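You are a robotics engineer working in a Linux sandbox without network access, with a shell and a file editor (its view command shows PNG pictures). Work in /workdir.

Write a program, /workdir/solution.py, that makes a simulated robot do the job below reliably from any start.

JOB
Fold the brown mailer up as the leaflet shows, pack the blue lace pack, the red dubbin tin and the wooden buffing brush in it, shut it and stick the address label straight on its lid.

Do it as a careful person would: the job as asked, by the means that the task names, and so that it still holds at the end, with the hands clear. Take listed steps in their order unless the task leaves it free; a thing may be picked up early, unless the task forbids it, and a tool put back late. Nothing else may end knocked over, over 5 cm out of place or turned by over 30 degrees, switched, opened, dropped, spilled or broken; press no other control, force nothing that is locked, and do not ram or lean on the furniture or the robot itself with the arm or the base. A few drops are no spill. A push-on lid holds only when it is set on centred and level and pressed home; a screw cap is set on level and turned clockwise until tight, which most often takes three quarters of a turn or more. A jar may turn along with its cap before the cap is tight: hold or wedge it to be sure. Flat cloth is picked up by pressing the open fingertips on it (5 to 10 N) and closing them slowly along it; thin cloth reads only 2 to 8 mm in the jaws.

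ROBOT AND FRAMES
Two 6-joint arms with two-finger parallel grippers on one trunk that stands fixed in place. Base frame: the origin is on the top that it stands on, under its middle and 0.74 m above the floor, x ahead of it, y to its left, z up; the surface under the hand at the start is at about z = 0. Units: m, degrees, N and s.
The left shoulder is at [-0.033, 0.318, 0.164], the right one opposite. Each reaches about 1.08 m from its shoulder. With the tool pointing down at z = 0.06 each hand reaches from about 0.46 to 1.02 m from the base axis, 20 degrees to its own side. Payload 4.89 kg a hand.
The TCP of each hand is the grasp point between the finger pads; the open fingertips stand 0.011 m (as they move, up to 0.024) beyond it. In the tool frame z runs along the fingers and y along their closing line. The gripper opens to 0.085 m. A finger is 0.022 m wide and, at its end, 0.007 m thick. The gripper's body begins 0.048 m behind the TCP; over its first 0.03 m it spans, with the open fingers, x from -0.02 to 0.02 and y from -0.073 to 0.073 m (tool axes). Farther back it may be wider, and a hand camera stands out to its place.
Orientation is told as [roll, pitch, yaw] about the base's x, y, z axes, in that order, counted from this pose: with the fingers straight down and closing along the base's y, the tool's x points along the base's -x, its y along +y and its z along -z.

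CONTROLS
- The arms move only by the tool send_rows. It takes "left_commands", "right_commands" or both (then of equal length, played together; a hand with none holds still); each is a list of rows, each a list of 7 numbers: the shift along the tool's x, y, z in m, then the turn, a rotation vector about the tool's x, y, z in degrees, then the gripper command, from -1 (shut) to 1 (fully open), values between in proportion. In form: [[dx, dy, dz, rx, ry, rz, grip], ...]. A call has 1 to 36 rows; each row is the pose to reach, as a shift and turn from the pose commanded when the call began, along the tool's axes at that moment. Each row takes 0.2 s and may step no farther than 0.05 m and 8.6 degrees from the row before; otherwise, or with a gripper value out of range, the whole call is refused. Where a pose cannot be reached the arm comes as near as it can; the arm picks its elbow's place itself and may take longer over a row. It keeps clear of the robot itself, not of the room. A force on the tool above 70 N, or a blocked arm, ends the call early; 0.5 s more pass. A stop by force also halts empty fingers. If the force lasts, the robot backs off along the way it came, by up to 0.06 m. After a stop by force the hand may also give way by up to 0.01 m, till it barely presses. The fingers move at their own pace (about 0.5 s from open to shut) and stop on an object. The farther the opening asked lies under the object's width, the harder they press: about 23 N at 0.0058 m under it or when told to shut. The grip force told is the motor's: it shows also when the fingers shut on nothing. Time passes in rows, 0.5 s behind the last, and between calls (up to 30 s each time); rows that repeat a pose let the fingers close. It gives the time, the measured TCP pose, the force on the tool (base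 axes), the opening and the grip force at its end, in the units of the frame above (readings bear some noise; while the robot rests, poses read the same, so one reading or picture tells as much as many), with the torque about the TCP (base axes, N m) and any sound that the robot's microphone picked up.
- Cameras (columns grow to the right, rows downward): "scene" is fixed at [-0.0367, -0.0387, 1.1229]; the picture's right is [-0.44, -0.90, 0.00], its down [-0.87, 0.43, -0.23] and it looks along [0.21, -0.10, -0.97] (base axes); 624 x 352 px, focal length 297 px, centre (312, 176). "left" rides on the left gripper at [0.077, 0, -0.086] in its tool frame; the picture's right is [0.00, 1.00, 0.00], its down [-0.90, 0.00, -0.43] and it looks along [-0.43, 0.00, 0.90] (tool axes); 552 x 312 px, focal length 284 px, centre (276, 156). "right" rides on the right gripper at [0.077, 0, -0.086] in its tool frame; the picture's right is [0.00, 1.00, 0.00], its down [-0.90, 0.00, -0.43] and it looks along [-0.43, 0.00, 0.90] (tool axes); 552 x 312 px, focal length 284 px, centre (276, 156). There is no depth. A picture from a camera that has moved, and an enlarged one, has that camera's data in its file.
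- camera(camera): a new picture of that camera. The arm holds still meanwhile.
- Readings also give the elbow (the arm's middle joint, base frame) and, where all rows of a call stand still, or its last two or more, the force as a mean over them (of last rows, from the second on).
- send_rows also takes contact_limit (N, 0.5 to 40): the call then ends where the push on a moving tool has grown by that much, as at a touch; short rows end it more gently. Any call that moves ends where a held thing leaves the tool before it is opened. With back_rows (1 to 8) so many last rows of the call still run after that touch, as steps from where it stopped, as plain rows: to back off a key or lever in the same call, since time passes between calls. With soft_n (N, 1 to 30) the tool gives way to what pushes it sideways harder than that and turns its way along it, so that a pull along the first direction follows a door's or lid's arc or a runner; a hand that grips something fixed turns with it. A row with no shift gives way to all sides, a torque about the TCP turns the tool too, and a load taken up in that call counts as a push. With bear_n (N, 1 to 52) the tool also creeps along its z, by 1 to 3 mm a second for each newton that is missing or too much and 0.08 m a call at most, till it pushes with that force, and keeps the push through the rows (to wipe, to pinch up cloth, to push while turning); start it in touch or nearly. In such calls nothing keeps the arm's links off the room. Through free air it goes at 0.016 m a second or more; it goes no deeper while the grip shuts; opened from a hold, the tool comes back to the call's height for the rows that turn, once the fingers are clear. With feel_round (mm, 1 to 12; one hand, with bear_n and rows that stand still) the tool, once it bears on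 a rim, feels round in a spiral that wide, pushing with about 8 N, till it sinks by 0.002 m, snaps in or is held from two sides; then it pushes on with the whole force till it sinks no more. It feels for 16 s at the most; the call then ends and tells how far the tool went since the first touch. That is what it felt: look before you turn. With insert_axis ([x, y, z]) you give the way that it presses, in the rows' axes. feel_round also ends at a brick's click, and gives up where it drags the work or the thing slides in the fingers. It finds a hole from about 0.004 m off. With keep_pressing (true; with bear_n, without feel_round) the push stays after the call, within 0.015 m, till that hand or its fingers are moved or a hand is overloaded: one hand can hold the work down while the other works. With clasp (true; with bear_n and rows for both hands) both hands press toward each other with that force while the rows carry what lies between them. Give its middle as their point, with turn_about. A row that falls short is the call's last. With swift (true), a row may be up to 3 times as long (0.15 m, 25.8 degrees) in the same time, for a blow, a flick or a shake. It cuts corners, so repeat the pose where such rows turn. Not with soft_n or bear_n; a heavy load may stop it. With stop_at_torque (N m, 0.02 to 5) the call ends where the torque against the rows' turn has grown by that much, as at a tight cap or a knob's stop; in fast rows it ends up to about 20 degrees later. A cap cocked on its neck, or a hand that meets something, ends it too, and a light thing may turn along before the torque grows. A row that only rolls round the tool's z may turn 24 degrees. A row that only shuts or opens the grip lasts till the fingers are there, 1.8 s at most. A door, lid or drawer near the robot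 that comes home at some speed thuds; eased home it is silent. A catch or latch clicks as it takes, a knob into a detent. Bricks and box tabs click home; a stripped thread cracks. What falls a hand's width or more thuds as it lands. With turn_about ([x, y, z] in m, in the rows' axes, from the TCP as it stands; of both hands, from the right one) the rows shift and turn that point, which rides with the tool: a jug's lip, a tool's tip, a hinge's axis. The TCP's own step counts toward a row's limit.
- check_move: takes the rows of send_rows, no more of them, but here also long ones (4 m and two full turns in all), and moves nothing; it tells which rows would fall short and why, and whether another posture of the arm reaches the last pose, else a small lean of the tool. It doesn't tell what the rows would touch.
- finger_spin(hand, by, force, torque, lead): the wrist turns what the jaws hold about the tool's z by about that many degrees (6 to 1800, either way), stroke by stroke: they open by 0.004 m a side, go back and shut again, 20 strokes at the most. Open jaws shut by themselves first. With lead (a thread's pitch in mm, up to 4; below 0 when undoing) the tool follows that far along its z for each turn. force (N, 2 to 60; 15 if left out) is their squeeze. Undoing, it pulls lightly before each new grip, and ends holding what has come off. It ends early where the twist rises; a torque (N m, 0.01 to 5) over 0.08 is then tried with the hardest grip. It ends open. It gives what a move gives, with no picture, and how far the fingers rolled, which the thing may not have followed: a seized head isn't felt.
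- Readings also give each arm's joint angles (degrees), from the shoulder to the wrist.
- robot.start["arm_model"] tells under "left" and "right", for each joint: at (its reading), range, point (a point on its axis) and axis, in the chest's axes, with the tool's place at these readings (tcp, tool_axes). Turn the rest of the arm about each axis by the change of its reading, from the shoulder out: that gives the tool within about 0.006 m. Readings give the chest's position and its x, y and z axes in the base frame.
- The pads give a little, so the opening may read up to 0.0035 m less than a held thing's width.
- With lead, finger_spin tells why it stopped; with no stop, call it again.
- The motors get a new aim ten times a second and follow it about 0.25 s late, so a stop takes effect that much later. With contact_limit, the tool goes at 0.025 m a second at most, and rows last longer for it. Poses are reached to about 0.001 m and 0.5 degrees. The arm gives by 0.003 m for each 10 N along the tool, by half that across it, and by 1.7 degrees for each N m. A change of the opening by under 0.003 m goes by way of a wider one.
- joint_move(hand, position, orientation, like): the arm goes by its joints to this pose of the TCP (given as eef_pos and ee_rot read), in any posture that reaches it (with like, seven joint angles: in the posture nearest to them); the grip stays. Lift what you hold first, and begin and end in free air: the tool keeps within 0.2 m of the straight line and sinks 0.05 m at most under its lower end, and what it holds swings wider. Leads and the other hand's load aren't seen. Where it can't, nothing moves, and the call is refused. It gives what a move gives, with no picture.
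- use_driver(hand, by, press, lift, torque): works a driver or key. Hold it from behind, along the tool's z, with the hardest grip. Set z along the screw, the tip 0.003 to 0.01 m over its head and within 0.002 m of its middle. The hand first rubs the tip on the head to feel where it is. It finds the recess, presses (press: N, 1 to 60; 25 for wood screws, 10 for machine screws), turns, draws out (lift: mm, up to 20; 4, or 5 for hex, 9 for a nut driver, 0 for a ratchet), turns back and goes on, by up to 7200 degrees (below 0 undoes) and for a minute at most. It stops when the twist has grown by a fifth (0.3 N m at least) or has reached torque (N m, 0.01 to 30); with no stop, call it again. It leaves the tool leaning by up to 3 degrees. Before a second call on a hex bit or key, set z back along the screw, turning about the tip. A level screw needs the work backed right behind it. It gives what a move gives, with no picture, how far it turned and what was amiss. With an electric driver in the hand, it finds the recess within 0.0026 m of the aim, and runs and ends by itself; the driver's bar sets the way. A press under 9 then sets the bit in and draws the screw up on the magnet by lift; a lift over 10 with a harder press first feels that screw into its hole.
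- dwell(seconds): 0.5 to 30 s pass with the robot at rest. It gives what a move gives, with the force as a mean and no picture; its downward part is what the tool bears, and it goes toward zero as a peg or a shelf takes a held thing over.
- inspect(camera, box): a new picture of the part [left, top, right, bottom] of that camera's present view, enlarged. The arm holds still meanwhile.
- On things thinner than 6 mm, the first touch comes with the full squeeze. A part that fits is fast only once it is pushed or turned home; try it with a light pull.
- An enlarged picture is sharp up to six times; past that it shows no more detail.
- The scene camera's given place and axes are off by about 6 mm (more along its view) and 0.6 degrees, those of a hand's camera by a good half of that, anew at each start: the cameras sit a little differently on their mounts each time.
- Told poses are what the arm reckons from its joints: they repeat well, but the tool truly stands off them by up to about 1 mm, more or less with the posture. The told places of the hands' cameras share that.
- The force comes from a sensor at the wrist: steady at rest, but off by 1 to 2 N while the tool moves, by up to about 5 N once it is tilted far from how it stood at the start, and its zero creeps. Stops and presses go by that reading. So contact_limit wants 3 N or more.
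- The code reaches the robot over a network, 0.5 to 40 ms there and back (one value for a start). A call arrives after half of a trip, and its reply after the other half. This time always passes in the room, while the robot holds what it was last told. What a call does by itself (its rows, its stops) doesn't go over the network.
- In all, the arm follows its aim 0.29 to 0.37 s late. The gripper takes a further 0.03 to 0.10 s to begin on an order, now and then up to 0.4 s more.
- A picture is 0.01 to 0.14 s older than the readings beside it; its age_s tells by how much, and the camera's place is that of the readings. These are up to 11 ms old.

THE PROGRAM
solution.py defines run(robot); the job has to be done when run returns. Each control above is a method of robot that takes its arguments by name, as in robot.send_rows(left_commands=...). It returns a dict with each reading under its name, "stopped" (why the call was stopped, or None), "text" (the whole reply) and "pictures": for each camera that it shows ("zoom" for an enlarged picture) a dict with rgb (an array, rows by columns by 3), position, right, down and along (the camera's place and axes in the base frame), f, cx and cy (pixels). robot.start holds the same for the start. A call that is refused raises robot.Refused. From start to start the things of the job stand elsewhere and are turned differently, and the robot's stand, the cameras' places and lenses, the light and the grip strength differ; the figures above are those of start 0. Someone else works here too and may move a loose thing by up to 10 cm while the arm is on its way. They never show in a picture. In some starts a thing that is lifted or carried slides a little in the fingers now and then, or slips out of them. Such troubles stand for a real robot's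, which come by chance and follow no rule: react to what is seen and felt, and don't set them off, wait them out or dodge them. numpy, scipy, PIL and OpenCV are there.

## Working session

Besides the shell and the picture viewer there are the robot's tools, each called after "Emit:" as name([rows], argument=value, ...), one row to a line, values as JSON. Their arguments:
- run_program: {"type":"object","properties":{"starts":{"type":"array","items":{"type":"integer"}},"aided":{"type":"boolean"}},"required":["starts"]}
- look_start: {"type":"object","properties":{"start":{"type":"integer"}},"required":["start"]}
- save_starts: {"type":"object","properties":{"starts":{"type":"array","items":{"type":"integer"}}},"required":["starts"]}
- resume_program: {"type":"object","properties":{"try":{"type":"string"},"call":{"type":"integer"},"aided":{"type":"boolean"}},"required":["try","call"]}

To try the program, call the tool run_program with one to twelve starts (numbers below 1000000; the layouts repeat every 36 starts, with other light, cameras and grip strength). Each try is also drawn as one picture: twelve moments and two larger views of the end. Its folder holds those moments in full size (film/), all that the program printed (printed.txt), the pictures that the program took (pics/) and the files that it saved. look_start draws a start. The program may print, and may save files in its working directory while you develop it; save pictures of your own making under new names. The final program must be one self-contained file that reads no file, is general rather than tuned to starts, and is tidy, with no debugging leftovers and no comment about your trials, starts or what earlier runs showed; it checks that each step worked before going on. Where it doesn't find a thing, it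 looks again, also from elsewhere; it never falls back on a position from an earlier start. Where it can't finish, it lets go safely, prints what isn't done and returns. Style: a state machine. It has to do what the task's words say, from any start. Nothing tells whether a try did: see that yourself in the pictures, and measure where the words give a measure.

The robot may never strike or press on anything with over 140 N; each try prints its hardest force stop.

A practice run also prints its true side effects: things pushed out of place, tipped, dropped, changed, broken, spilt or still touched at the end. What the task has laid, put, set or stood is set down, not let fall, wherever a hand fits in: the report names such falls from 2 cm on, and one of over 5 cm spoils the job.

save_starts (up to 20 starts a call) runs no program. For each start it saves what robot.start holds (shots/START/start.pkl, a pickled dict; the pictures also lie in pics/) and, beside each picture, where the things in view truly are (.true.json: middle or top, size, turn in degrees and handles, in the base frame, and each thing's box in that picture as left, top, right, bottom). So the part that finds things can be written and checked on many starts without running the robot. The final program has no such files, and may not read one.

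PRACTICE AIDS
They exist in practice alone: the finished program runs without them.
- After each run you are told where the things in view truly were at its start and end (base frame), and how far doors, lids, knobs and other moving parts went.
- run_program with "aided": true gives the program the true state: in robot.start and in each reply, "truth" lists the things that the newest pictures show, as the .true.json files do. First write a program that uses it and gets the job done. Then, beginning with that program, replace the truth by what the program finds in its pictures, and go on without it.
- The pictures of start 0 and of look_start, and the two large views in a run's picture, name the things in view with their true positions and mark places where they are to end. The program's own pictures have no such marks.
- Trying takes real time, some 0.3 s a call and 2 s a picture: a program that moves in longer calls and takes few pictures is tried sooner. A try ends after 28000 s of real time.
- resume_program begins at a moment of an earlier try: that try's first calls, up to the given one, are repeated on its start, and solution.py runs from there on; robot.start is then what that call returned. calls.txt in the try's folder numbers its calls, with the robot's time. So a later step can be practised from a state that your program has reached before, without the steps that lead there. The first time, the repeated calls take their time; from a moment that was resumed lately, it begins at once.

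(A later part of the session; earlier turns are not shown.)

```bash
cd /workdir/dev; cat c26.py; cat build.sh; cat t_rec.py; cat fake.py | head -150
```

```text
from fake import *
V=lambda v:','.join('%.0f'%x for x in v)
R=Fake(26); j=Job(R); j.eyes.survey(); room=j.room; room.stranded=True; state=j.plan; t=time.time()
fr=lib.find_route
def spy(g,a,b,berth):
    t=time.time(); r=fr(g,a,b,berth)
    if j.rig.loads and abs(a-b).max()>100: print('  route',V(a),'->',V(b),g(np.array([a,b])),berth,None if r is None else len(r),'%.1fs'%(time.time()-t),flush=True)
    return r
lib.find_route=spy
lib.plan_stage=lambda *a:[(None,None)]
while state!=j.verify:
    print(state.__name__,V(spot_of(room.mailer)),room.tight,'%.0fs'%(time.time()-t),flush=True)
    if state==j.lay_down: pickle.dump((room,j.rig.aim,j.rig.gap,j.rig.loads,j.way),open('/tmp/c26.pkl','wb'))
    state=state()
print(V(spot_of(room.mailer)))
#!/bin/bash
# build.sh            -> clean solution.py ; build.sh - < test.py -> with dev aids and the test's run()
cd /workdir; cat src/*.py dev/aid.py > dev/lib.py
if [ $# -eq 0 ]; then cat src/*.py > solution.py; else cat dev/lib.py "$@" > solution.py; fi
import pickle, traceback, sys
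def V(v): return ','.join('%.0f' % x for x in v)
class Rec(Spy):
    """Records every reply, for replay."""
    def __init__(s, robot):
        s.replies, s.pics, s.job = [], [], None
        s.out, s.rep = open('trace.txt', 'w'), open('replies.pkl', 'wb')
        Spy.__init__(s, robot)
    def note(s, r):
        Spy.note(s, r)
        bare = {k: v for k, v in r.items() if k not in ('pictures', 'text')}
        bare['pictures'] = {c: {k: v for k, v in p.items() if k != 'rgb'} for c, p in (r.get('pictures') or {}).items()}
        pickle.dump(bare, s.rep); s.rep.flush()
        for n in s.fresh: SEEN[n] = s.calls
        j = s.job
        for c, p in bare['pictures'].items():
            e = dict(call=s.calls + 1, cam=c, tag='/'.join(f.name for f in traceback.extract_stack()[-9:-3] if '<' not in f.name), pic=p, true=dict(TRUE), fresh=list(s.fresh))
            if j: e.update(at={h: j.rig.at(h) for h in HANDS}, aim=dict(j.rig.aim), gap=dict(j.rig.gap), prior=j.room.mailer, folds=dict(j.room.folds), angles=dict(j.room.angles))
            s.pics.append(e)
        if r.get('stopped') and 'as was asked' not in r['stopped']: s.say('   #%d stop: %s' % (s.calls + 1, r['stopped'][:90]))
        if r.get('heard'): s.say('   #%d heard %s' % (s.calls + 1, r['heard']))
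        return r
    def say(s, text): print(text, file=s.out, flush=True)
SEEN = {}
def errors(j):
    room, out = j.room, ''
    if room.mailer is None: return ''
    if 'brown mailer' in TRUE:
        e = spot_of(inv(true_pose('brown mailer')) @ room.mailer)
        if norm(e * (1, 1, 2)) > 2.5: out += ' ERR(%s)%s' % (V(e), '' if j.robot.calls - SEEN['brown mailer'] < 3 else 'old')
    return out
def traced(j, name):
    state = getattr(j, name)
    def wrapper():
        R, room = j.robot, j.room
        if name in ('plan', 'verify'):
            pickle.dump(dict(room=room, lenses=j.eyes.lenses, mounts=j.eyes.mounts, aim=j.rig.aim, gap=j.rig.gap, state=name,
                             job={k: getattr(j, k) for k in ('itinerary', 'way', 'hauls_made', 'setbacks')}), open('s%d.pkl' % R.calls, 'wb'))
        head, c0, p0, way, haul = '#%d t%.0f %s' % (R.calls, j.rig.reading['clock'], name), time.process_time(), len(R.pics), j.way, j.haul
        if name == 'drag': head += ' %s%s to %s' % (haul[0][0], '@' if 'push' in haul[1].legs else '_' if 'on' in haul[1].legs else '>', V(spot_of(haul[2][-1])))
        elif way and name not in ('plan', 'verify', 'recover'): head += ' ' + way.hand[0]
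        try:
            return state()
        except Exception as e:
            head += ' !!%s: %s [%s]' % (type(e).__name__, str(e)[:110], '/'.join(f.name for f in traceback.extract_tb(e.__traceback__)[2:7]))
            raise
        finally:
            if name == 'survey' and room.mailer is not None:
                head += ' table %s walls %s %s' % (V(room.table.ravel()), V(room.walls.ravel()), [V(b.frame[:2, 3]) for k, b in room.blocks.items() if 'clut' in k])
                for n in room.frames:
                    try: head += ' %s(%s)' % (SHORT(n), V(wrap(spot_of(room.frames[n]) - true_spot(n), np.array([1e9, 1e9, 180])))) if n != 'label' else ''
                    except KeyError: head += ' %s@%s' % (SHORT(n), V(spot_of(room.frames[n])))
            if name in ('plan', 'survey') and room.mailer is not None: head += ' @' + V(spot_of(room.mailer))
            if name != 'drag': head += errors(j)
            if name == 'verify':
                last = j.__dict__.setdefault('last', {})
                for n in PANELS:
                    t, m = TRUE.get(n, {}).get('now'), room.angles.get(n, 0)
                    if abs((t or m) - last.get(n, 0)) > 4: head += ' %s=%s%s' % (SHORT(n), '%.0f' % t if t is not None else '', '/%.0f' % m if t is None or abs(m - t) > 4 else ''); last[n] = t or m
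                for n in [NAMES[x] for x in way.step.result if x in NAMES] + ['address label'] * (way.step.name in ('label', 'smooth')):
                    if n in TRUE: head += ' %s t%s' % (V(spot_of(inv(true_pose('brown mailer')) @ true_pose(n))), TRUE[n].get('tilt'))
                if j.label_spot: head += ' label ' + V(j.label_spot)
            R.say(head + ' p%d c%.0f' % (len(R.pics) - p0, time.process_time() - c0))
            pickle.dump(R.pics, open('log.pkl', 'wb'))
    wrapper.__name__ = name
    return wrapper
def instrument(j):
    j.robot.job = j
    for name in ['survey', 'plan', 'drag', 'latch', 'stow', 'stick', 'verify', 'recover', 'finish'] + [f.__name__ for f in j.steps.values()]:
        setattr(j, name, traced(j, name))
    j.steps = {k: getattr(j, f.__name__) for k, f in j.steps.items()}
class Here(pickle.Unpickler):
    def find_class(s, m, n): return globals()[n] if n in globals() and not m.startswith(('numpy', 'builtins')) else super().find_class(m, n)
RESUME = {508: '/workdir/runs/089_start249/s284.pkl', 659: '/workdir/runs/089_start245/s379.pkl'}
def restore(R, path):
    S = Here(open(path, 'rb')).load()
    R.start = dict(R.dwell(seconds=0.5), pictures={c: R.camera(camera=c)['pictures'][c] for c in ('scene', 'left', 'right')})
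    j = Job(R); j.room.__dict__.update(S['room'].__dict__); j.__dict__.update(S['job']); j.surveyed = True
    j.eyes.lenses, j.eyes.mounts, j.eyes.newest = S['lenses'], S['mounts'], {}; j.rig.gap = S['gap']
    instrument(j); j.survey = getattr(j, S['state'])
    return j
def run(robot):
    import types
    m = sys.modules[Room.__module__] = types.ModuleType(Room.__module__); m.__dict__.update(globals())
    R = Rec(robot)
    if robot.start['clock'] > 5: j = restore(R, RESUME[min(RESUME, key=lambda t: abs(t - robot.start['clock']))])
    else: j = Job(R); instrument(j)
    j.run()
    print('t%.0f calls %d pics %d cpu %.0f' % (j.rig.reading['clock'], R.calls, len(R.pics), time.process_time()))
"""Kinematic stand-in.  fake.py [-v] layouts : -v renders pictures and uses the real Eyes."""
import sys,pickle,time,traceback
import lib
from lib import *
from layouts import layout
def world_of(n):
    T,(table,walls)=layout(n); TRUE.clear(); TRUE.update(T); w=Room(); w.table,w.walls=table,walls; fill_room(w); return w
class Fake:
    Refused=ValueError
    def __init__(s,n): s.start=pickle.load(open('/workdir/shots/%d/start.pkl'%n,'rb')); s.t=0; s.w=world_of(n); s.pics=0; s.mount=None
    def check_move(s,**k): return {}
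    def draw(s,p,T):
        s.pics+=1; w=s.w; im=np.zeros(p['rgb'].shape,np.uint8); im[:]=(150,145,125); I=inv(T)
        def poly(P,c):
            L=apply(I,along_outline(np.array(P,float),8)); L=L[L[:,2]>12]
            if len(L)>2: cv2.fillPoly(im,[np.int32(16*(p['f']*L[:,:2]/L[:,2:]+(p['cx']-.5,p['cy']-.5)))],c,shift=4)
        (x0,y0),(x1,y1)=w.table; poly([(x0,y0,0),(x1,y0,0),(x1,y1,0),(x0,y1,0)],(190,190,190))
        S=lambda n:spot_of(w.frames[n]); A=[]
        for f in FIGURES['board'].faces(S('board')): poly(f,(180,155,112))
        lf=w.frames['leaflet']@LEAFLET_FACE
        A.append([(FIGURES['leaflet'].faces(S('leaflet'))[0],(215,213,202))]+[(apply(lf@pose((x,y,0)),slab(oblong(55,50),0,0)[0]),(170,140,105)) for x in range(-162,163,81) for y in (65,195)])
        A.append([(f,(80,83,88)) for f in FEEDER_BODY.faces(S('feeder'))]+[(FIGURES['feeder'].faces(S('feeder'))[0],(235,236,238))]*('label' not in w.folds))
        M=[(f,(182,157,120)) for f in (lambda g:g.faces([*spot_of(w.mailer),*[w.folds.get(k,0) for k in g.loose]]))(MailerFigure(w.folds,w.folds))]
        for n,c in zip(GOODS,((40,70,140),(140,50,48),(180,135,88))):
            F=[(f,c) for f in goods_figure(n,w.frames[n][2,3]).faces(S(n))]
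            if n not in w.folds: A.append(F)
            elif 'lid' not in w.folds: M+=F
        if 'label' in w.folds: M.append((STUCK_LABEL.faces(spot_of(w.mailer@pose(LABEL_AT)))[0],(235,236,238)))
        for k,G in sorted(enumerate([M]+A),key=lambda a:-1e9 if a[0]==0 and not w.folds else -norm(a[1][0][0].mean(0)-T[:3,3])):
            for f,c in G: poly(f,c)
        return dict(p,rgb=im,position=T[:3,3]/1000,right=T[:3,0],down=T[:3,1],along=T[:3,2])
    def camera(s,camera): return dict(pictures={camera:s.draw(s.start['pictures'][camera],s.eyes.carrier(camera)@s.eyes.mounts[camera])})
class FRig(Rig):
    def at(s,h): return s.aim[h] if hasattr(s,'aim') else Rig.at(s,h)
    def send(s,rows,**o):
        s.robot.t+=0.5+0.2*max(map(len,rows.values())); s.reading=dict(s.reading)
        for h,k in rows.items():
            if k: s.aim[h],s.gap[h]=k[-1]
    def opening(s,h): return max(s.gap[h],34) if hasattr(s,'gap') else 85
    def travel(s,*a,**k): s.last=a; Rig.travel(s,*a,**k)
    def dwell(s,t): s.robot.t+=t
    heard=property(lambda s:'click',lambda s,v:0)
    def squeeze(s,h): return 20
    def force(s,h): return np.zeros(3)
    def press(s,h,on,f): s.move({h:[on]})
class FEyes:
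    def __init__(s,rig,room): s.room,s.w=room,rig.robot.w
    def survey(s): s.room.table,s.room.walls=s.w.table,s.w.walls; fill_room(s.room)
    find_mailer=check_mailer=find_thing=look_at=check_feeder=lambda *a,**k:0
    sees_in_place=sees_ears_in=sees_packed=lambda *a:True
    find_stuck_label=lambda s:(0,0,0)
    def sees_folded(s,r): s.room.angles.update(r); return True
VISION='-v' in sys.argv
lib.Rig=FRig
if not VISION: lib.Eyes=FEyes
def one(n):
    R=Fake(n); w=R.w
    if VISION: R.start['pictures']={c:R.draw(p,camera_pose(p)) for c,p in R.start['pictures'].items()}
    j=Job(R); R.eyes=j.eyes; out='%d:'%n; t0=time.process_time(); state=j.survey
    while state and state!=j.finish:
        name=state.__name__; haul=j.haul
        if name=='drag': out+=' %s%s%s'%(j.haul[0][0],'@' if 'push' in j.haul[1].legs else '_' if 'on' in j.haul[1].legs else '>',str(spot_of(j.haul[2][-1]).round().astype(int).tolist()).replace(' ','')[1:-1])
        if state in j.steps.values(): out+=' %s%s%.0f'%(name[:2].upper(),j.way.hand[0],rate_step(j.room,[j.way.step],j.room.mailer[None],0)[0][0])
        if name=='verify':
            w.folds.update(j.way.step.result)
            for g in set(GOODS)&set(j.way.step.result): w.frames[g]=w.mailer@pose((*PACKED_AT[g],CARD))
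        if name not in ('plan','verify'): out+='?'*bool(j.itinerary and j.itinerary[0][0] is None)+'*'*int((6-j.room.tight)/4)
        try: state=state()
        except Exception as e:
            out+=' FAIL %s %s'%(e,'/'.join('%s'%f.name for f in traceback.extract_tb(e.__traceback__)[1:6]))
            if not isinstance(e,Trouble): out+=traceback.format_exc()[-600:]
            pickle.dump((j.room,j.rig.aim,j.rig.gap,getattr(j.rig,'last',None),j.rig.loads),open('/tmp/fail%d.pkl'%n,'wb')); break
        if name=='plan' and '-i' in sys.argv and j.itinerary is not getattr(j,'it',None) and len(j.itinerary)>len(getattr(j,'it',[])): out+=str([None if a is None else a.round().astype(int).tolist() for _,a in j.itinerary]).replace(' ','')
        j.it=j.itinerary
        if name=='drag': w.mailer=haul[2][-1]
        if name=='survey' and VISION: out+=' survey t%.0f p%d c%.0f %s %s'%(R.t,R.pics,time.process_time()-t0,(j.room.table-w.table).ravel(),[k for k in j.room.blocks if 'clut' in k])
    return out+' sim %.0f cpu %.0f'%(R.t,time.process_time()-t0)+(' pics %d'%R.pics)*VISION
if __name__=='__main__':
    from multiprocessing import Pool
    for o in Pool(2).imap(one,[int(a) for a in sys.argv[1:] if a[0]!='-'] or range(36)): print(o,flush=True)
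```

```bash
cd /workdir; wc src/*; sed -n 1,245p src/d_plan.py
```

```text
   240   1392   9401 src/a_geom.py
   121    656   5340 src/b_mailer.py
   491   3877  26301 src/c_strokes.py
   561   3687  30787 src/d_plan.py
   268   1598  13671 src/e_rig.py
   387   2768  22233 src/f_sight.py
   379   2559  22121 src/g_eyes.py
   434   1790  19029 src/h_job.py
  2881  18327 148883 total


# --------------------------------------------------------------------------
# Planning
# --------------------------------------------------------------------------

SNUG, TIGHT, ROOMY = -2.0, 6.0, 30.0  # clearances: the least at need, the least as a rule, and one that is ample
MAST = [Box(np.eye(4), (-48, -48, 0), (48, 48, 70)), Box(np.eye(4), (-95, -32, 65), (85, 32, 118)),
        Box(pose((0, 0, 100), rot(Y, -9.6)), (-44, -22, 0), (22, 22, 1000))]
CEILING = 690.0  # the arms stay under any shelf over the table
ARM_FOOT, MAST_FOOT, SHOULDER_SWEEP = 70.0, 50.0, 222.0  # radii

# The feeder's frame is under the middle of its label, and the leaflet's under the middle of its lower edge.
BOARD_TOP, FEEDER_TOP, LEAFLET_FACE = 9.0, 75.3, pose(axes=rot(X, 60.5))
BLOCKS = {
    "leaflet": Box(LEAFLET_FACE, (-210, -80, -170), (210, 305, 0)),
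    "board": Box(np.eye(4), (-70, -135, 0), (70, 135, 29)),
    "feeder": Box(np.eye(4), (-60, -16, 0), (60, 95, FEEDER_TOP)),
    "label": Box(np.eye(4), (-50, -47, -7), (50, 46, 1)),
    **{name: Box(np.eye(4), (-x / 2, -y / 2, 0), (x / 2, y / 2, z)) for name, (x, y, z) in GOODS.items()},
}


def inside(bounds, points):
    """How far points are inside the lowest and highest x and y."""
    x, y = points[..., 0], points[..., 1]
    (x0, y0), (x1, y1) = np.float32(bounds)
    return np.minimum(np.minimum(x - x0, x1 - x), np.minimum(y - y0, y1 - y))


class Room:
    """What is known of the things on the table."""

    def __init__(self):
        self.mailer = None
        self.folds, self.angles = {}, {}  # what the steps so far have done, and the creases' angles as last seen
        self.frames, self.blocks = {}, {}  # of the other things, by name
        self.table = np.zeros((2, 2))  # its lowest and highest x and y
        self.walls = np.zeros((2, 2))  # the same for the space that the arms may use
        self.tight = TIGHT  # it grows where the robot won't go as near as that, and shrinks where nothing else fits
        self.shunned = []  # (a step's name, a spot where it has failed, the cost of trying there again)
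        self.headroom = 0.0  # the hands keep above this while the table is not known
        self.stranded = False  # whether the blank cannot be slid to where both hands reach it

    def put(self, name, spot):
        """Notes where a thing is."""
        if name == "mailer":
            self.mailer = lying(*spot[:3])
            return
        self.frames[name] = lying(*spot, self.level_at(spot) if name in GOODS else FEEDER_TOP * (name == "label"))
        self.blocks[name] = BLOCKS[name].moved(self.frames[name])
        if name == "feeder":
            self.put("label", spot)

    def level_at(self, spot):
        """The height of what a loose thing lies on here: the mailer's floor, the board or the table."""
        for frame, half, level in ((self.mailer, (95, 59), CARD), (self.frames["board"], (70, 135), BOARD_TOP)):
            if (np.abs(apply(inv(frame), (*spot[:2], 0))[:2]) < half).all():
                return level
        return 0.0

    def card(self, as_seen=False):
        """The mailer's blocks: with room for its lid's sway, or else just as it was seen."""
        if self.mailer is None:
            return []
        if as_seen:
            return mailer_boxes(self.mailer, [{**self.folds, **self.angles}], (0,))
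        strays = {name: angle for name, angle in self.angles.items() if abs(angle - self.folds.get(name, 0)) > 12}
        return mailer_boxes(self.mailer, [self.folds, {**self.folds, **strays}])

    def arm_gap(self, balls, ignore=(), shy=0.0):
        """An arm's distance from itself, the walls, the table and all that stands on it but the mailer."""
        boxes = MAST + [box for name, box in self.blocks.items() if name not in ignore]
        gaps = np.minimum(box_distance(boxes, balls), inside(self.walls, balls))
        heights = balls[..., LINKS, 2]
        gaps[..., LINKS] = np.minimum(gaps[..., LINKS], np.minimum(heights, CEILING - heights))
        if self.headroom:
            gaps[..., WRIST_ON] = np.minimum(gaps[..., WRIST_ON], balls[..., WRIST_ON, 2] - self.headroom)
        return np.nan_to_num(np.minimum(own_gap(balls) - shy, (gaps - ARM_RADII)[..., MOVING].min(-1)), nan=-np.inf)

    def travel_gap(self, hand, q, gap, other, boxes, load=None, shy=0.0):
        """The clearance of an arm on its way, with a load (balls in the tool's frame, radii, bounds for them).
        Its distances from itself and from the other arm count as smaller by `shy`."""
        T, balls = arm_shape(hand, q, gap)
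        moving, radii = balls[..., MOVING, :], ARM_RADII[MOVING]
        clear = np.minimum(np.minimum(self.arm_gap(balls, shy=shy), arms_gap(balls, other) - shy), outreach(q) - 45)
        clear = np.minimum(clear, np.minimum(box_gap(boxes, moving, radii), (moving[..., 2] - radii).min(-1)))
        if load is not None:
            held, radii = np.float32(apply(T, load[0])), np.full(len(load[0]), load[1])
            boxes = boxes + MAST + list(self.blocks.values())
            for each in (box_gap(boxes, held, radii), ball_gap(held, radii, other, ARM_RADII),
                         ball_gap(held, radii, balls[..., :19, :], ARM_RADII[:19]), (held[..., 2] - radii).min(-1),
                         CEILING - (held[..., 2] + radii).max(-1), inside(load[2], held).min(-1)):
                clear = np.minimum(clear, each)
        return clear

    def on_table(self, frames, points, margin):
        return (inside(self.table, apply(frames, points)) > margin).all(-1)

    def off_table(self, frames, points, margin):
        return (inside(self.table, apply(frames, points)) < -margin).all(-1)

    def steady(self, frames, rim):
        return self.on_table(frames, rim.mean(0)[None], 45)

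    def mailer_gap(self, frames, rim, held=False):
        """For the mailer at each of these frames: its clearance, and how much of
        it lies flat in the slit under the robot's feet."""
        points = np.float32(apply(frames, rim))
        x, y, raised = points[..., 0], points[..., 1], rim[:, 2] > 2 * CARD
        feet = np.minimum(np.hypot(x - SHOULDER[0], np.abs(y) + SHOULDER[1]) - ARM_FOOT, np.hypot(x, y) - MAST_FOOT)
        gap = box_distance(self.blocks.values(), points).min(-1)
        gap = np.minimum(np.where(gap > 0, gap + 5, -10), inside(self.walls, points).min(-1))
        if raised.any():
            gap = np.minimum(gap, np.minimum(feet[..., raised], box_distance(MAST[1:], points[..., raised, :]) - 1).min(-1))
        borne = self.on_table(frames, np.zeros((1, 3)), 15) & (held | self.steady(frames, rim))
        return np.where(borne, gap, -np.inf), (feet <= 5).mean(-1)

    def swings_freely(self, hand, frames, rim):
        """Whether an arm's shoulder can swing past the mailer, at each of these frames."""
        tall = apply(frames, rim[rim[:, 2] > 95])[..., :2]
        return (norm(tall - FEET[hand]) > SHOULDER_SWEEP + self.tight).all(-1)

    def rests(self):
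        """Each arm's balls in those of its resting postures for which there is room."""
        shapes = {hand: arm_shape(hand, RESTS, OPEN)[1] for hand in HANDS}
        fits = {hand: self.arm_gap(shapes[hand]) > TIGHT for hand in HANDS}
        return {hand: shapes[hand][fits[hand]][:1 if fits[hand][:10].all() else None] for hand in HANDS}

    def leeway(self, hand, balls):
        """For each row of an arm's shapes: its clearance from the other arm, where that rests best."""
        clear = np.full(len(balls), -np.inf)
        for rest in self.rests[OTHER[hand]]:
            rows = clear < ROOMY
            clear[rows] = np.maximum(clear[rows], arms_gap(balls[rows], rest).min(1))
        return clear


def stroke_balls(room, hand, frames, keys, boxes=(), ignore=(), slack=0.0):
    """An arm's balls along keys, given in each of these frames, and its least clearance.
    The blocks `boxes`, given in the same frame as the keys, count for all but the gripper."""
    balls = np.zeros((len(frames), len(keys), len(ARM), 3), np.float32)
    clear = np.full(len(frames), -np.inf)
    if not len(frames):
        return balls, clear
    q = joints(hand, frames[:, None] @ np.array([T for T, _ in keys]), slack)
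    reached = np.isfinite(q).all((1, 2)) & (np.abs(np.diff(q, axis=1)) < 100).all((1, 2))
    if reached.any():
        balls[reached] = shape = arm_shape(hand, q[reached], np.array([gap for _, gap in keys]))[1]
        local = apply(np.float32(inv(frames[reached]))[:, None], shape[..., LINKS, :])
        clear[reached] = np.minimum(room.arm_gap(shape, ignore), box_gap(boxes, local, ARM_RADII[LINKS])).min(1)
    return balls, clear


def thinned(keys):
    """The keys that differ enough from the one before to be worth checking."""
    kept = keys[:1]
    for T, gap in keys[1:]:
        if norm(apply(T, [(0, 0, 0), (80, 0, -HAND)]) - apply(kept[-1][0], [(0, 0, 0), (80, 0, -HAND)])).max() > 35:
            kept.append((T, gap))
    return kept + keys[-1:]


def cramp(clear, least):
    """The cost of a small clearance, in mm of dragging."""
    return np.where(clear >= least, np.interp(clear, (0, 18, ROOMY), (600, 144, 0)), np.inf)


class Way:
    """A step with the hands chosen for it and their strokes."""

    def __init__(self, step, hand, work, helps):
        self.step, self.hand, self.helper, self.work, self.helps = step, hand, OTHER[hand], work, helps
        self.legs, self.begun, self.taken = work.legs, False, None  # taken: the legs by which the hand got its load


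def rate_work(room, step, hand, work, frames, least):
    """The working arm's balls and its clearance, for the mailer at each frame."""
    balls, clear = stroke_balls(room, hand, frames, thinned(work.keys()), step.before)
    fits = np.flatnonzero(clear >= least)
    clear[fits[np.isnan(joints(hand, frames[fits, None] @ np.array([T for T, _ in work.keys()]))).any((1, 2))]] = -np.inf
    for (leg, k), boxes in step.moments.items():
        fits = clear >= least
        clear[fits] = np.minimum(clear[fits], stroke_balls(room, hand, frames[fits], [work.legs[leg][k]], boxes)[1])
    fits = clear >= least
    if work.fetch:
        fetching = stroke_balls(room, hand, np.eye(4)[None], work.fetch.keys())[0]
        local = apply(inv(frames[fits])[:, None], fetching[..., WRIST_ON, :])
        clear[fits] = np.minimum(clear[fits], box_gap(step.before, local, ARM_RADII[WRIST_ON]).min(1))
    if not step.helps:
        clear[fits] = np.minimum(clear[fits], room.leeway(hand, balls[fits]))
    return balls, clear


def rate_step(room, steps, frames, least, limit=np.inf):
    """For the mailer at each frame: the cost of the best way among these steps, and that way."""
    best, ways = np.zeros(len(frames)) + limit, [None] * len(frames)
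    for step in steps:
        gaps, buried = zip(*(room.mailer_gap(frames, rim) for rim in step.rims))
        place_cost = step.cost + cramp(np.min(gaps, 0), least) / 2 + 1500 * np.max(buried, 0)
        if step.name == "lift lid":  # with its lid up, the mailer hardly gets out from behind the robot's feet
            place_cost += 1500 * (frames[:, 0, 3] < SHOULDER[0])
        for name, spot, cost in room.shunned:
            place_cost += cost * (name == step.name) * (spot_distance(spot_of(frames), spot) < 20)
        for hand in HANDS:
            place_cost[~room.swings_freely(hand, frames, step.rims[-1])] += 100 if step.helps else np.inf
        for hand in HANDS:
            works = [work for work in step.work if hand in work.hands]
            index = np.flatnonzero((place_cost < best) & bool(works))
            floor, holds = place_cost[index], {}
            for job, (strokes, during) in step.helps.items():
                boxes = step.boxes_in(during)
                holds[job] = [stroke_balls(room, OTHER[hand], frames[index], thinned(stroke.keys()[:-2]), boxes)
                              for stroke in strokes]
                for stroke, (_, clear) in zip(strokes, holds[job]):
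                    clear[~room.on_table(frames[index], stroke.bears, 20)] = -np.inf
                floor = floor + cramp(np.max([clear for _, clear in holds[job]], 0), least)
            for work in works:
                suited = room.on_table(frames[index], work.bears, 8) & room.off_table(frames[index], work.voids, 32)
                rows = np.flatnonzero((floor + work.cost < best[index]) & suited)
                if not len(rows):
                    continue
                balls, clear = rate_work(room, step, hand, work, frames[index[rows]], least)
                cost, picks = place_cost[index[rows]] + work.cost + cramp(clear, least), {}
                for job, (strokes, during) in step.helps.items():
                    alive = np.flatnonzero(cost < best[index[rows]])
                    near = stroke_balls(room, hand, frames[index[rows[alive]]], thinned(work.keys(during)))[0] \
                        if during else balls[alive]
                    costs = np.full((len(strokes), len(rows)), np.inf)
                    for k, (held, clear) in enumerate(holds[job]):
                        held, clear = held[rows[alive]], clear[rows[alive]]
                        fits = cramp(clear, least) + strokes[k].cost < costs[:, alive].min(0)
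                        for working, moment in ((near, -1), (near if during else near[:, [0, -1]], 0)):
                            clear[fits] = np.minimum(clear[fits], arms_gap(working[fits], held[fits, moment, None]).min(1))
                            fits &= clear >= least
                        costs[k, alive[fits]] = cramp(clear[fits], least) + strokes[k].cost
                    cost, picks[job] = cost + costs.min(0), [strokes[k] for k in costs.argmin(0)]
                for k in np.flatnonzero(cost < best[index[rows]]):
                    best[index[rows[k]]] = cost[k]
                    ways[index[rows[k]]] = Way(step, hand, work, {job: picks[job][k] for job in picks})
    return np.where([way is None for way in ways], np.inf, best), ways


def rate_fetch(room, hand, stroke, ignore):
```

```bash
cd /workdir; sed -n 1,225p src/h_job.py
```

```text
# --------------------------------------------------------------------------
# The job, as a state machine
# --------------------------------------------------------------------------

TRIES = 8  # setbacks in a row after which the job is given up
PAPER = 0.15  # the least that the fingers' gap reads with the label between them
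TASKS = {"left inner wall": "fold up the left side", "right inner wall": "fold up the right side",
         **{name: f"pack the {name}" for name in GOODS},
         "lid": "shut the mailer", "label": "stick the label on", "smoothing": "press the label down"}


class Job:
    """Each state is a method that returns the next one:

    survey -> plan -> (drag -> plan) -> one of the steps -> verify -> plan ... -> finish

    A Trouble in any of them leads to recover, which frees the hands and goes back to survey,
    verify or plan, or on to finish where it has come too often."""

    def __init__(self, robot):
        self.robot, self.room = robot, Room()
        self.rig = Rig(robot, self.room)
        self.eyes = Eyes(self.rig, self.room)
        self.itinerary, self.way, self.haul, self.tried = [], None, None, None
        self.surveyed, self.hauls_made, self.setbacks, self.label_spot = False, 0, 0, None
        self.steps = {"front wall": self.front_wall, "carry": self.take_up, "lift lid": self.lift_lid,
                      "back wall": self.back_wall, "ears": self.ears, "side": self.side, "pack": self.pick,
                      "wing": self.wing, "shut": self.shut, "label": self.peel, "smooth": self.smooth}

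    def run(self):
        state = self.survey
        while state:
            try:
                state = state()
            except (Trouble, self.robot.Refused, ValueError, LookupError) as trouble:
                print(f"{state.__name__}: {trouble}")
                self.note(trouble)
                state = self.recover if self.setbacks < 3 * TRIES else self.finish

    def note(self, trouble):
        room = self.room
        self.setbacks += TRIES if isinstance(trouble, Lost) else 1
        room.tight += 4 * isinstance(trouble, Cramped)
        if self.tried and not isinstance(trouble, Moved):
            cost = 1000 if isinstance(trouble, Cramped) else 200 * bool(self.tried.helps)
            room.shunned.append((self.tried.name, spot_of(room.mailer), cost))
        self.tried = None

    # ---- Parts that the states share

    def placed(self, keys):
        return [(self.room.mailer @ T, gap) for T, gap in keys]

    def play(self, hand, keys, speed=80.0, **options):
        return self.rig.move({hand: self.placed(keys)}, speed, **options)

    def arrive(self, strokes, alone=False):
        self.rig.travel({hand: self.placed(stroke.keys()) for hand, stroke in strokes.items()}, alone)

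    def take_hold(self, hand, stroke, force=25.0):
        self.play(hand, stroke.legs["come"])
        if "on" in stroke.legs:
            self.rig.press(hand, self.placed(stroke.legs["on"])[0], force)
        if "shut" in stroke.legs:
            self.rig.fingers(hand, 0)

    def let_go(self, hand, stroke):
        if "shut" in stroke.legs:
            self.rig.fingers(hand, stroke.legs["leave"][0][1])
        self.play(hand, stroke.legs["leave"], 150)

    def begin(self, job="hold", force=25.0):
        """Both hands come to the mailer and the helper takes hold. Returns the working hand and its legs."""
        way = self.way
        self.arrive({way.helper: way.helps[job], way.hand: way.work})
        self.eyes.check_mailer()
        self.take_hold(way.helper, way.helps[job], force)
        self.eyes.check_mailer(**{"front wall": 90} if "shut" in way.helps[job].legs else {})
        self.rig.rehearse(way.hand, self.placed(way.work.keys(way.step.helps[job][1])))
        way.begun = True
        return way.hand, way.legs

    def deliver(self):
        """Takes what the hand holds to the mailer, also where that has been moved meanwhile."""
        way, room = self.way, self.room
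        for _ in range(3):
            self.arrive({way.hand: way.work})
            before = spot_of(room.mailer)
            self.eyes.find_mailer()
            if spot_distance(spot_of(room.mailer), before) < 12:
                return
            refit = rate_step(room, [way.step.only(way.work)], room.mailer[None], 0)[1][0]
            if refit is None:
                break
            way.helps = refit.helps
        raise Moved("the mailer has moved")

    def end(self):
        self.let_go(self.way.helper, self.way.helps["hold"])
        return self.verify

    # ---- The states

    def survey(self):
        self.eyes.survey()
        self.surveyed, self.setbacks = True, 0
        return self.plan

    def plan(self):
        room = self.room
        stage = next((steps for steps in (folding_steps, packing_steps, closing_steps) if steps(room, room.folds)), None)
        if stage is None:
            return self.finish
        expected = spot_of(room.mailer)
        self.eyes.find_mailer()
        afresh = not self.itinerary or spot_distance(spot_of(room.mailer), expected) > 25
        if afresh:
            self.itinerary = plan_stage(room, stage)
        result, aim = self.itinerary[0]
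        steps = [step for step in stage(room, room.folds) if result in (None, step.result)]
        self.haul, self.way = plan_step(room, steps, 900 if self.hauls_made else 400, aim)
        if self.haul:
            return self.drag
        if self.way:
            self.hauls_made, self.tried = 0, self.way.step
            return self.steps[self.way.step.name]
        if not afresh or room.tight > SNUG:
            room.tight -= 4 * afresh
        elif room.folds or room.stranded:
            raise Trouble("there is no room for the hands")
        else:
            room.stranded, room.tight = True, TIGHT
        self.itinerary = []
        return self.plan

    def drag(self):
        rig, (hand, stroke, frames) = self.rig, self.haul
        self.hauls_made += 1
        if self.hauls_made > 16:
            raise Trouble("the mailer does not come to where there is room")
        over, gap = stroke.keys()[0]
        rig.travel({hand: [(frame @ over, gap) for frame in frames]})
        self.eyes.check_mailer()
        if "push" in stroke.legs:
            self.play(hand, stroke.legs["come"])
            on, held = self.placed(stroke.legs["on"])[0], stroke.legs["push"][0][0]
            level = 0.0 if self.room.folds else rig.feel(hand, on) + 1
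            poses = [shifted(T, level * Z) for T in (on[0], *(frames @ held))]
        elif stroke.only_presses():
            self.take_hold(hand, stroke, 16)
            places = apply(frames, stroke.bears[0])
            poses = shifted(rig.aim[hand], (places[1:] - places[0]) / CREEP)
        else:
            self.take_hold(hand, stroke)
            poses = frames[1:] @ inv(self.room.mailer) @ rig.aim[hand]
        keys = [(T, 0.0 if "shut" in stroke.legs else gap) for T in poses]
        try:
            if stroke.only_presses():
                rig.slide(hand, keys, 14)
            else:
                rig.move({hand: keys}, 85)
        finally:
            self.room.put("mailer", spot_of(rig.aim[hand] @ inv(poses[-1]) @ frames[-1]))
            self.let_go(hand, stroke)
        return self.plan

    def front_wall(self):
        def play(name, speed):
            rig.move({hand: [(shifted(T, shift), gap) for T, gap in self.placed(legs[name])]}, speed)

        rig, (hand, legs) = self.rig, self.begin(force=42)
        self.play(hand, legs["come"])
        inward, shift = self.room.mailer[:3, 1], rig.feel(hand, self.placed(legs["on"])[0]) * Z
        play("off", 70)
        for _ in range(4):
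            shift += 0.7 * inward - 0.5 * Z
            play("aside", 70)
            free = rig.force(hand)
            play("lift", 12)
            if (free - rig.force(hand)) @ inward > 4:
                break
        play("fold", 50)
        rig.dwell(8)
        play("leave", 100)
        return self.end()

    def take_up(self):
        """Takes up a stranded blank. The farther from the fingers, the more it may droop."""
        rig, way, rim = self.rig, self.way, mailer_rim({})
        hand, legs = way.hand, way.legs
        self.arrive({hand: way.work})
        self.eyes.check_mailer()
        self.play(hand, legs["come"], 50)
        rig.fingers(hand, 0)
        if rig.opening(hand) < CARD / 2:
            raise Trouble("the fingers did not get the front wall")
        way.taken = {name: self.placed(leg) for name, leg in legs.items()}
        balls = apply(inv(legs["leave"][0][0]), rim + CARRIED[1] * Z)
        rig.loads[hand] = balls, 20 + 0.09 * rim[:, 1], self.room.walls + [[50], [-50]]
        self.play(hand, legs["leave"], 40)
        return self.lay_down

    def lay_down(self):
        rig, room, hand = self.rig, self.room, self.way.hand
        step = laying_step(hand, self.way.legs["leave"][0])
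        (stroke,), frames = step.work, laying_places(room, step)
        frame = next((frame for frame in frames if rig.try_travel({hand: stroke.changed(frame).keys()})), None)
        if frame is None:
            raise Cramped("the arm finds no clear way for the blank")
        rig.unload(hand)
        room.mailer, self.way.begun = frame, True
        self.play(hand, stroke.legs["fold"], 50)
        rig.dwell(8)
        self.play(hand, stroke.legs["ease"], 60)
        rig.fingers(hand, stroke.legs["leave"][0][1])
        self.play(hand, stroke.legs["leave"])
        return self.verify

    def lift_lid(self):
        helper, hold, tip = self.way.helper, self.way.helps["hold"], self.way.helps.get("tip")
        hand, legs = self.begin("tip" if tip else "hold")
        if tip:
            self.play(helper, tip.legs["tip"], 30)
```

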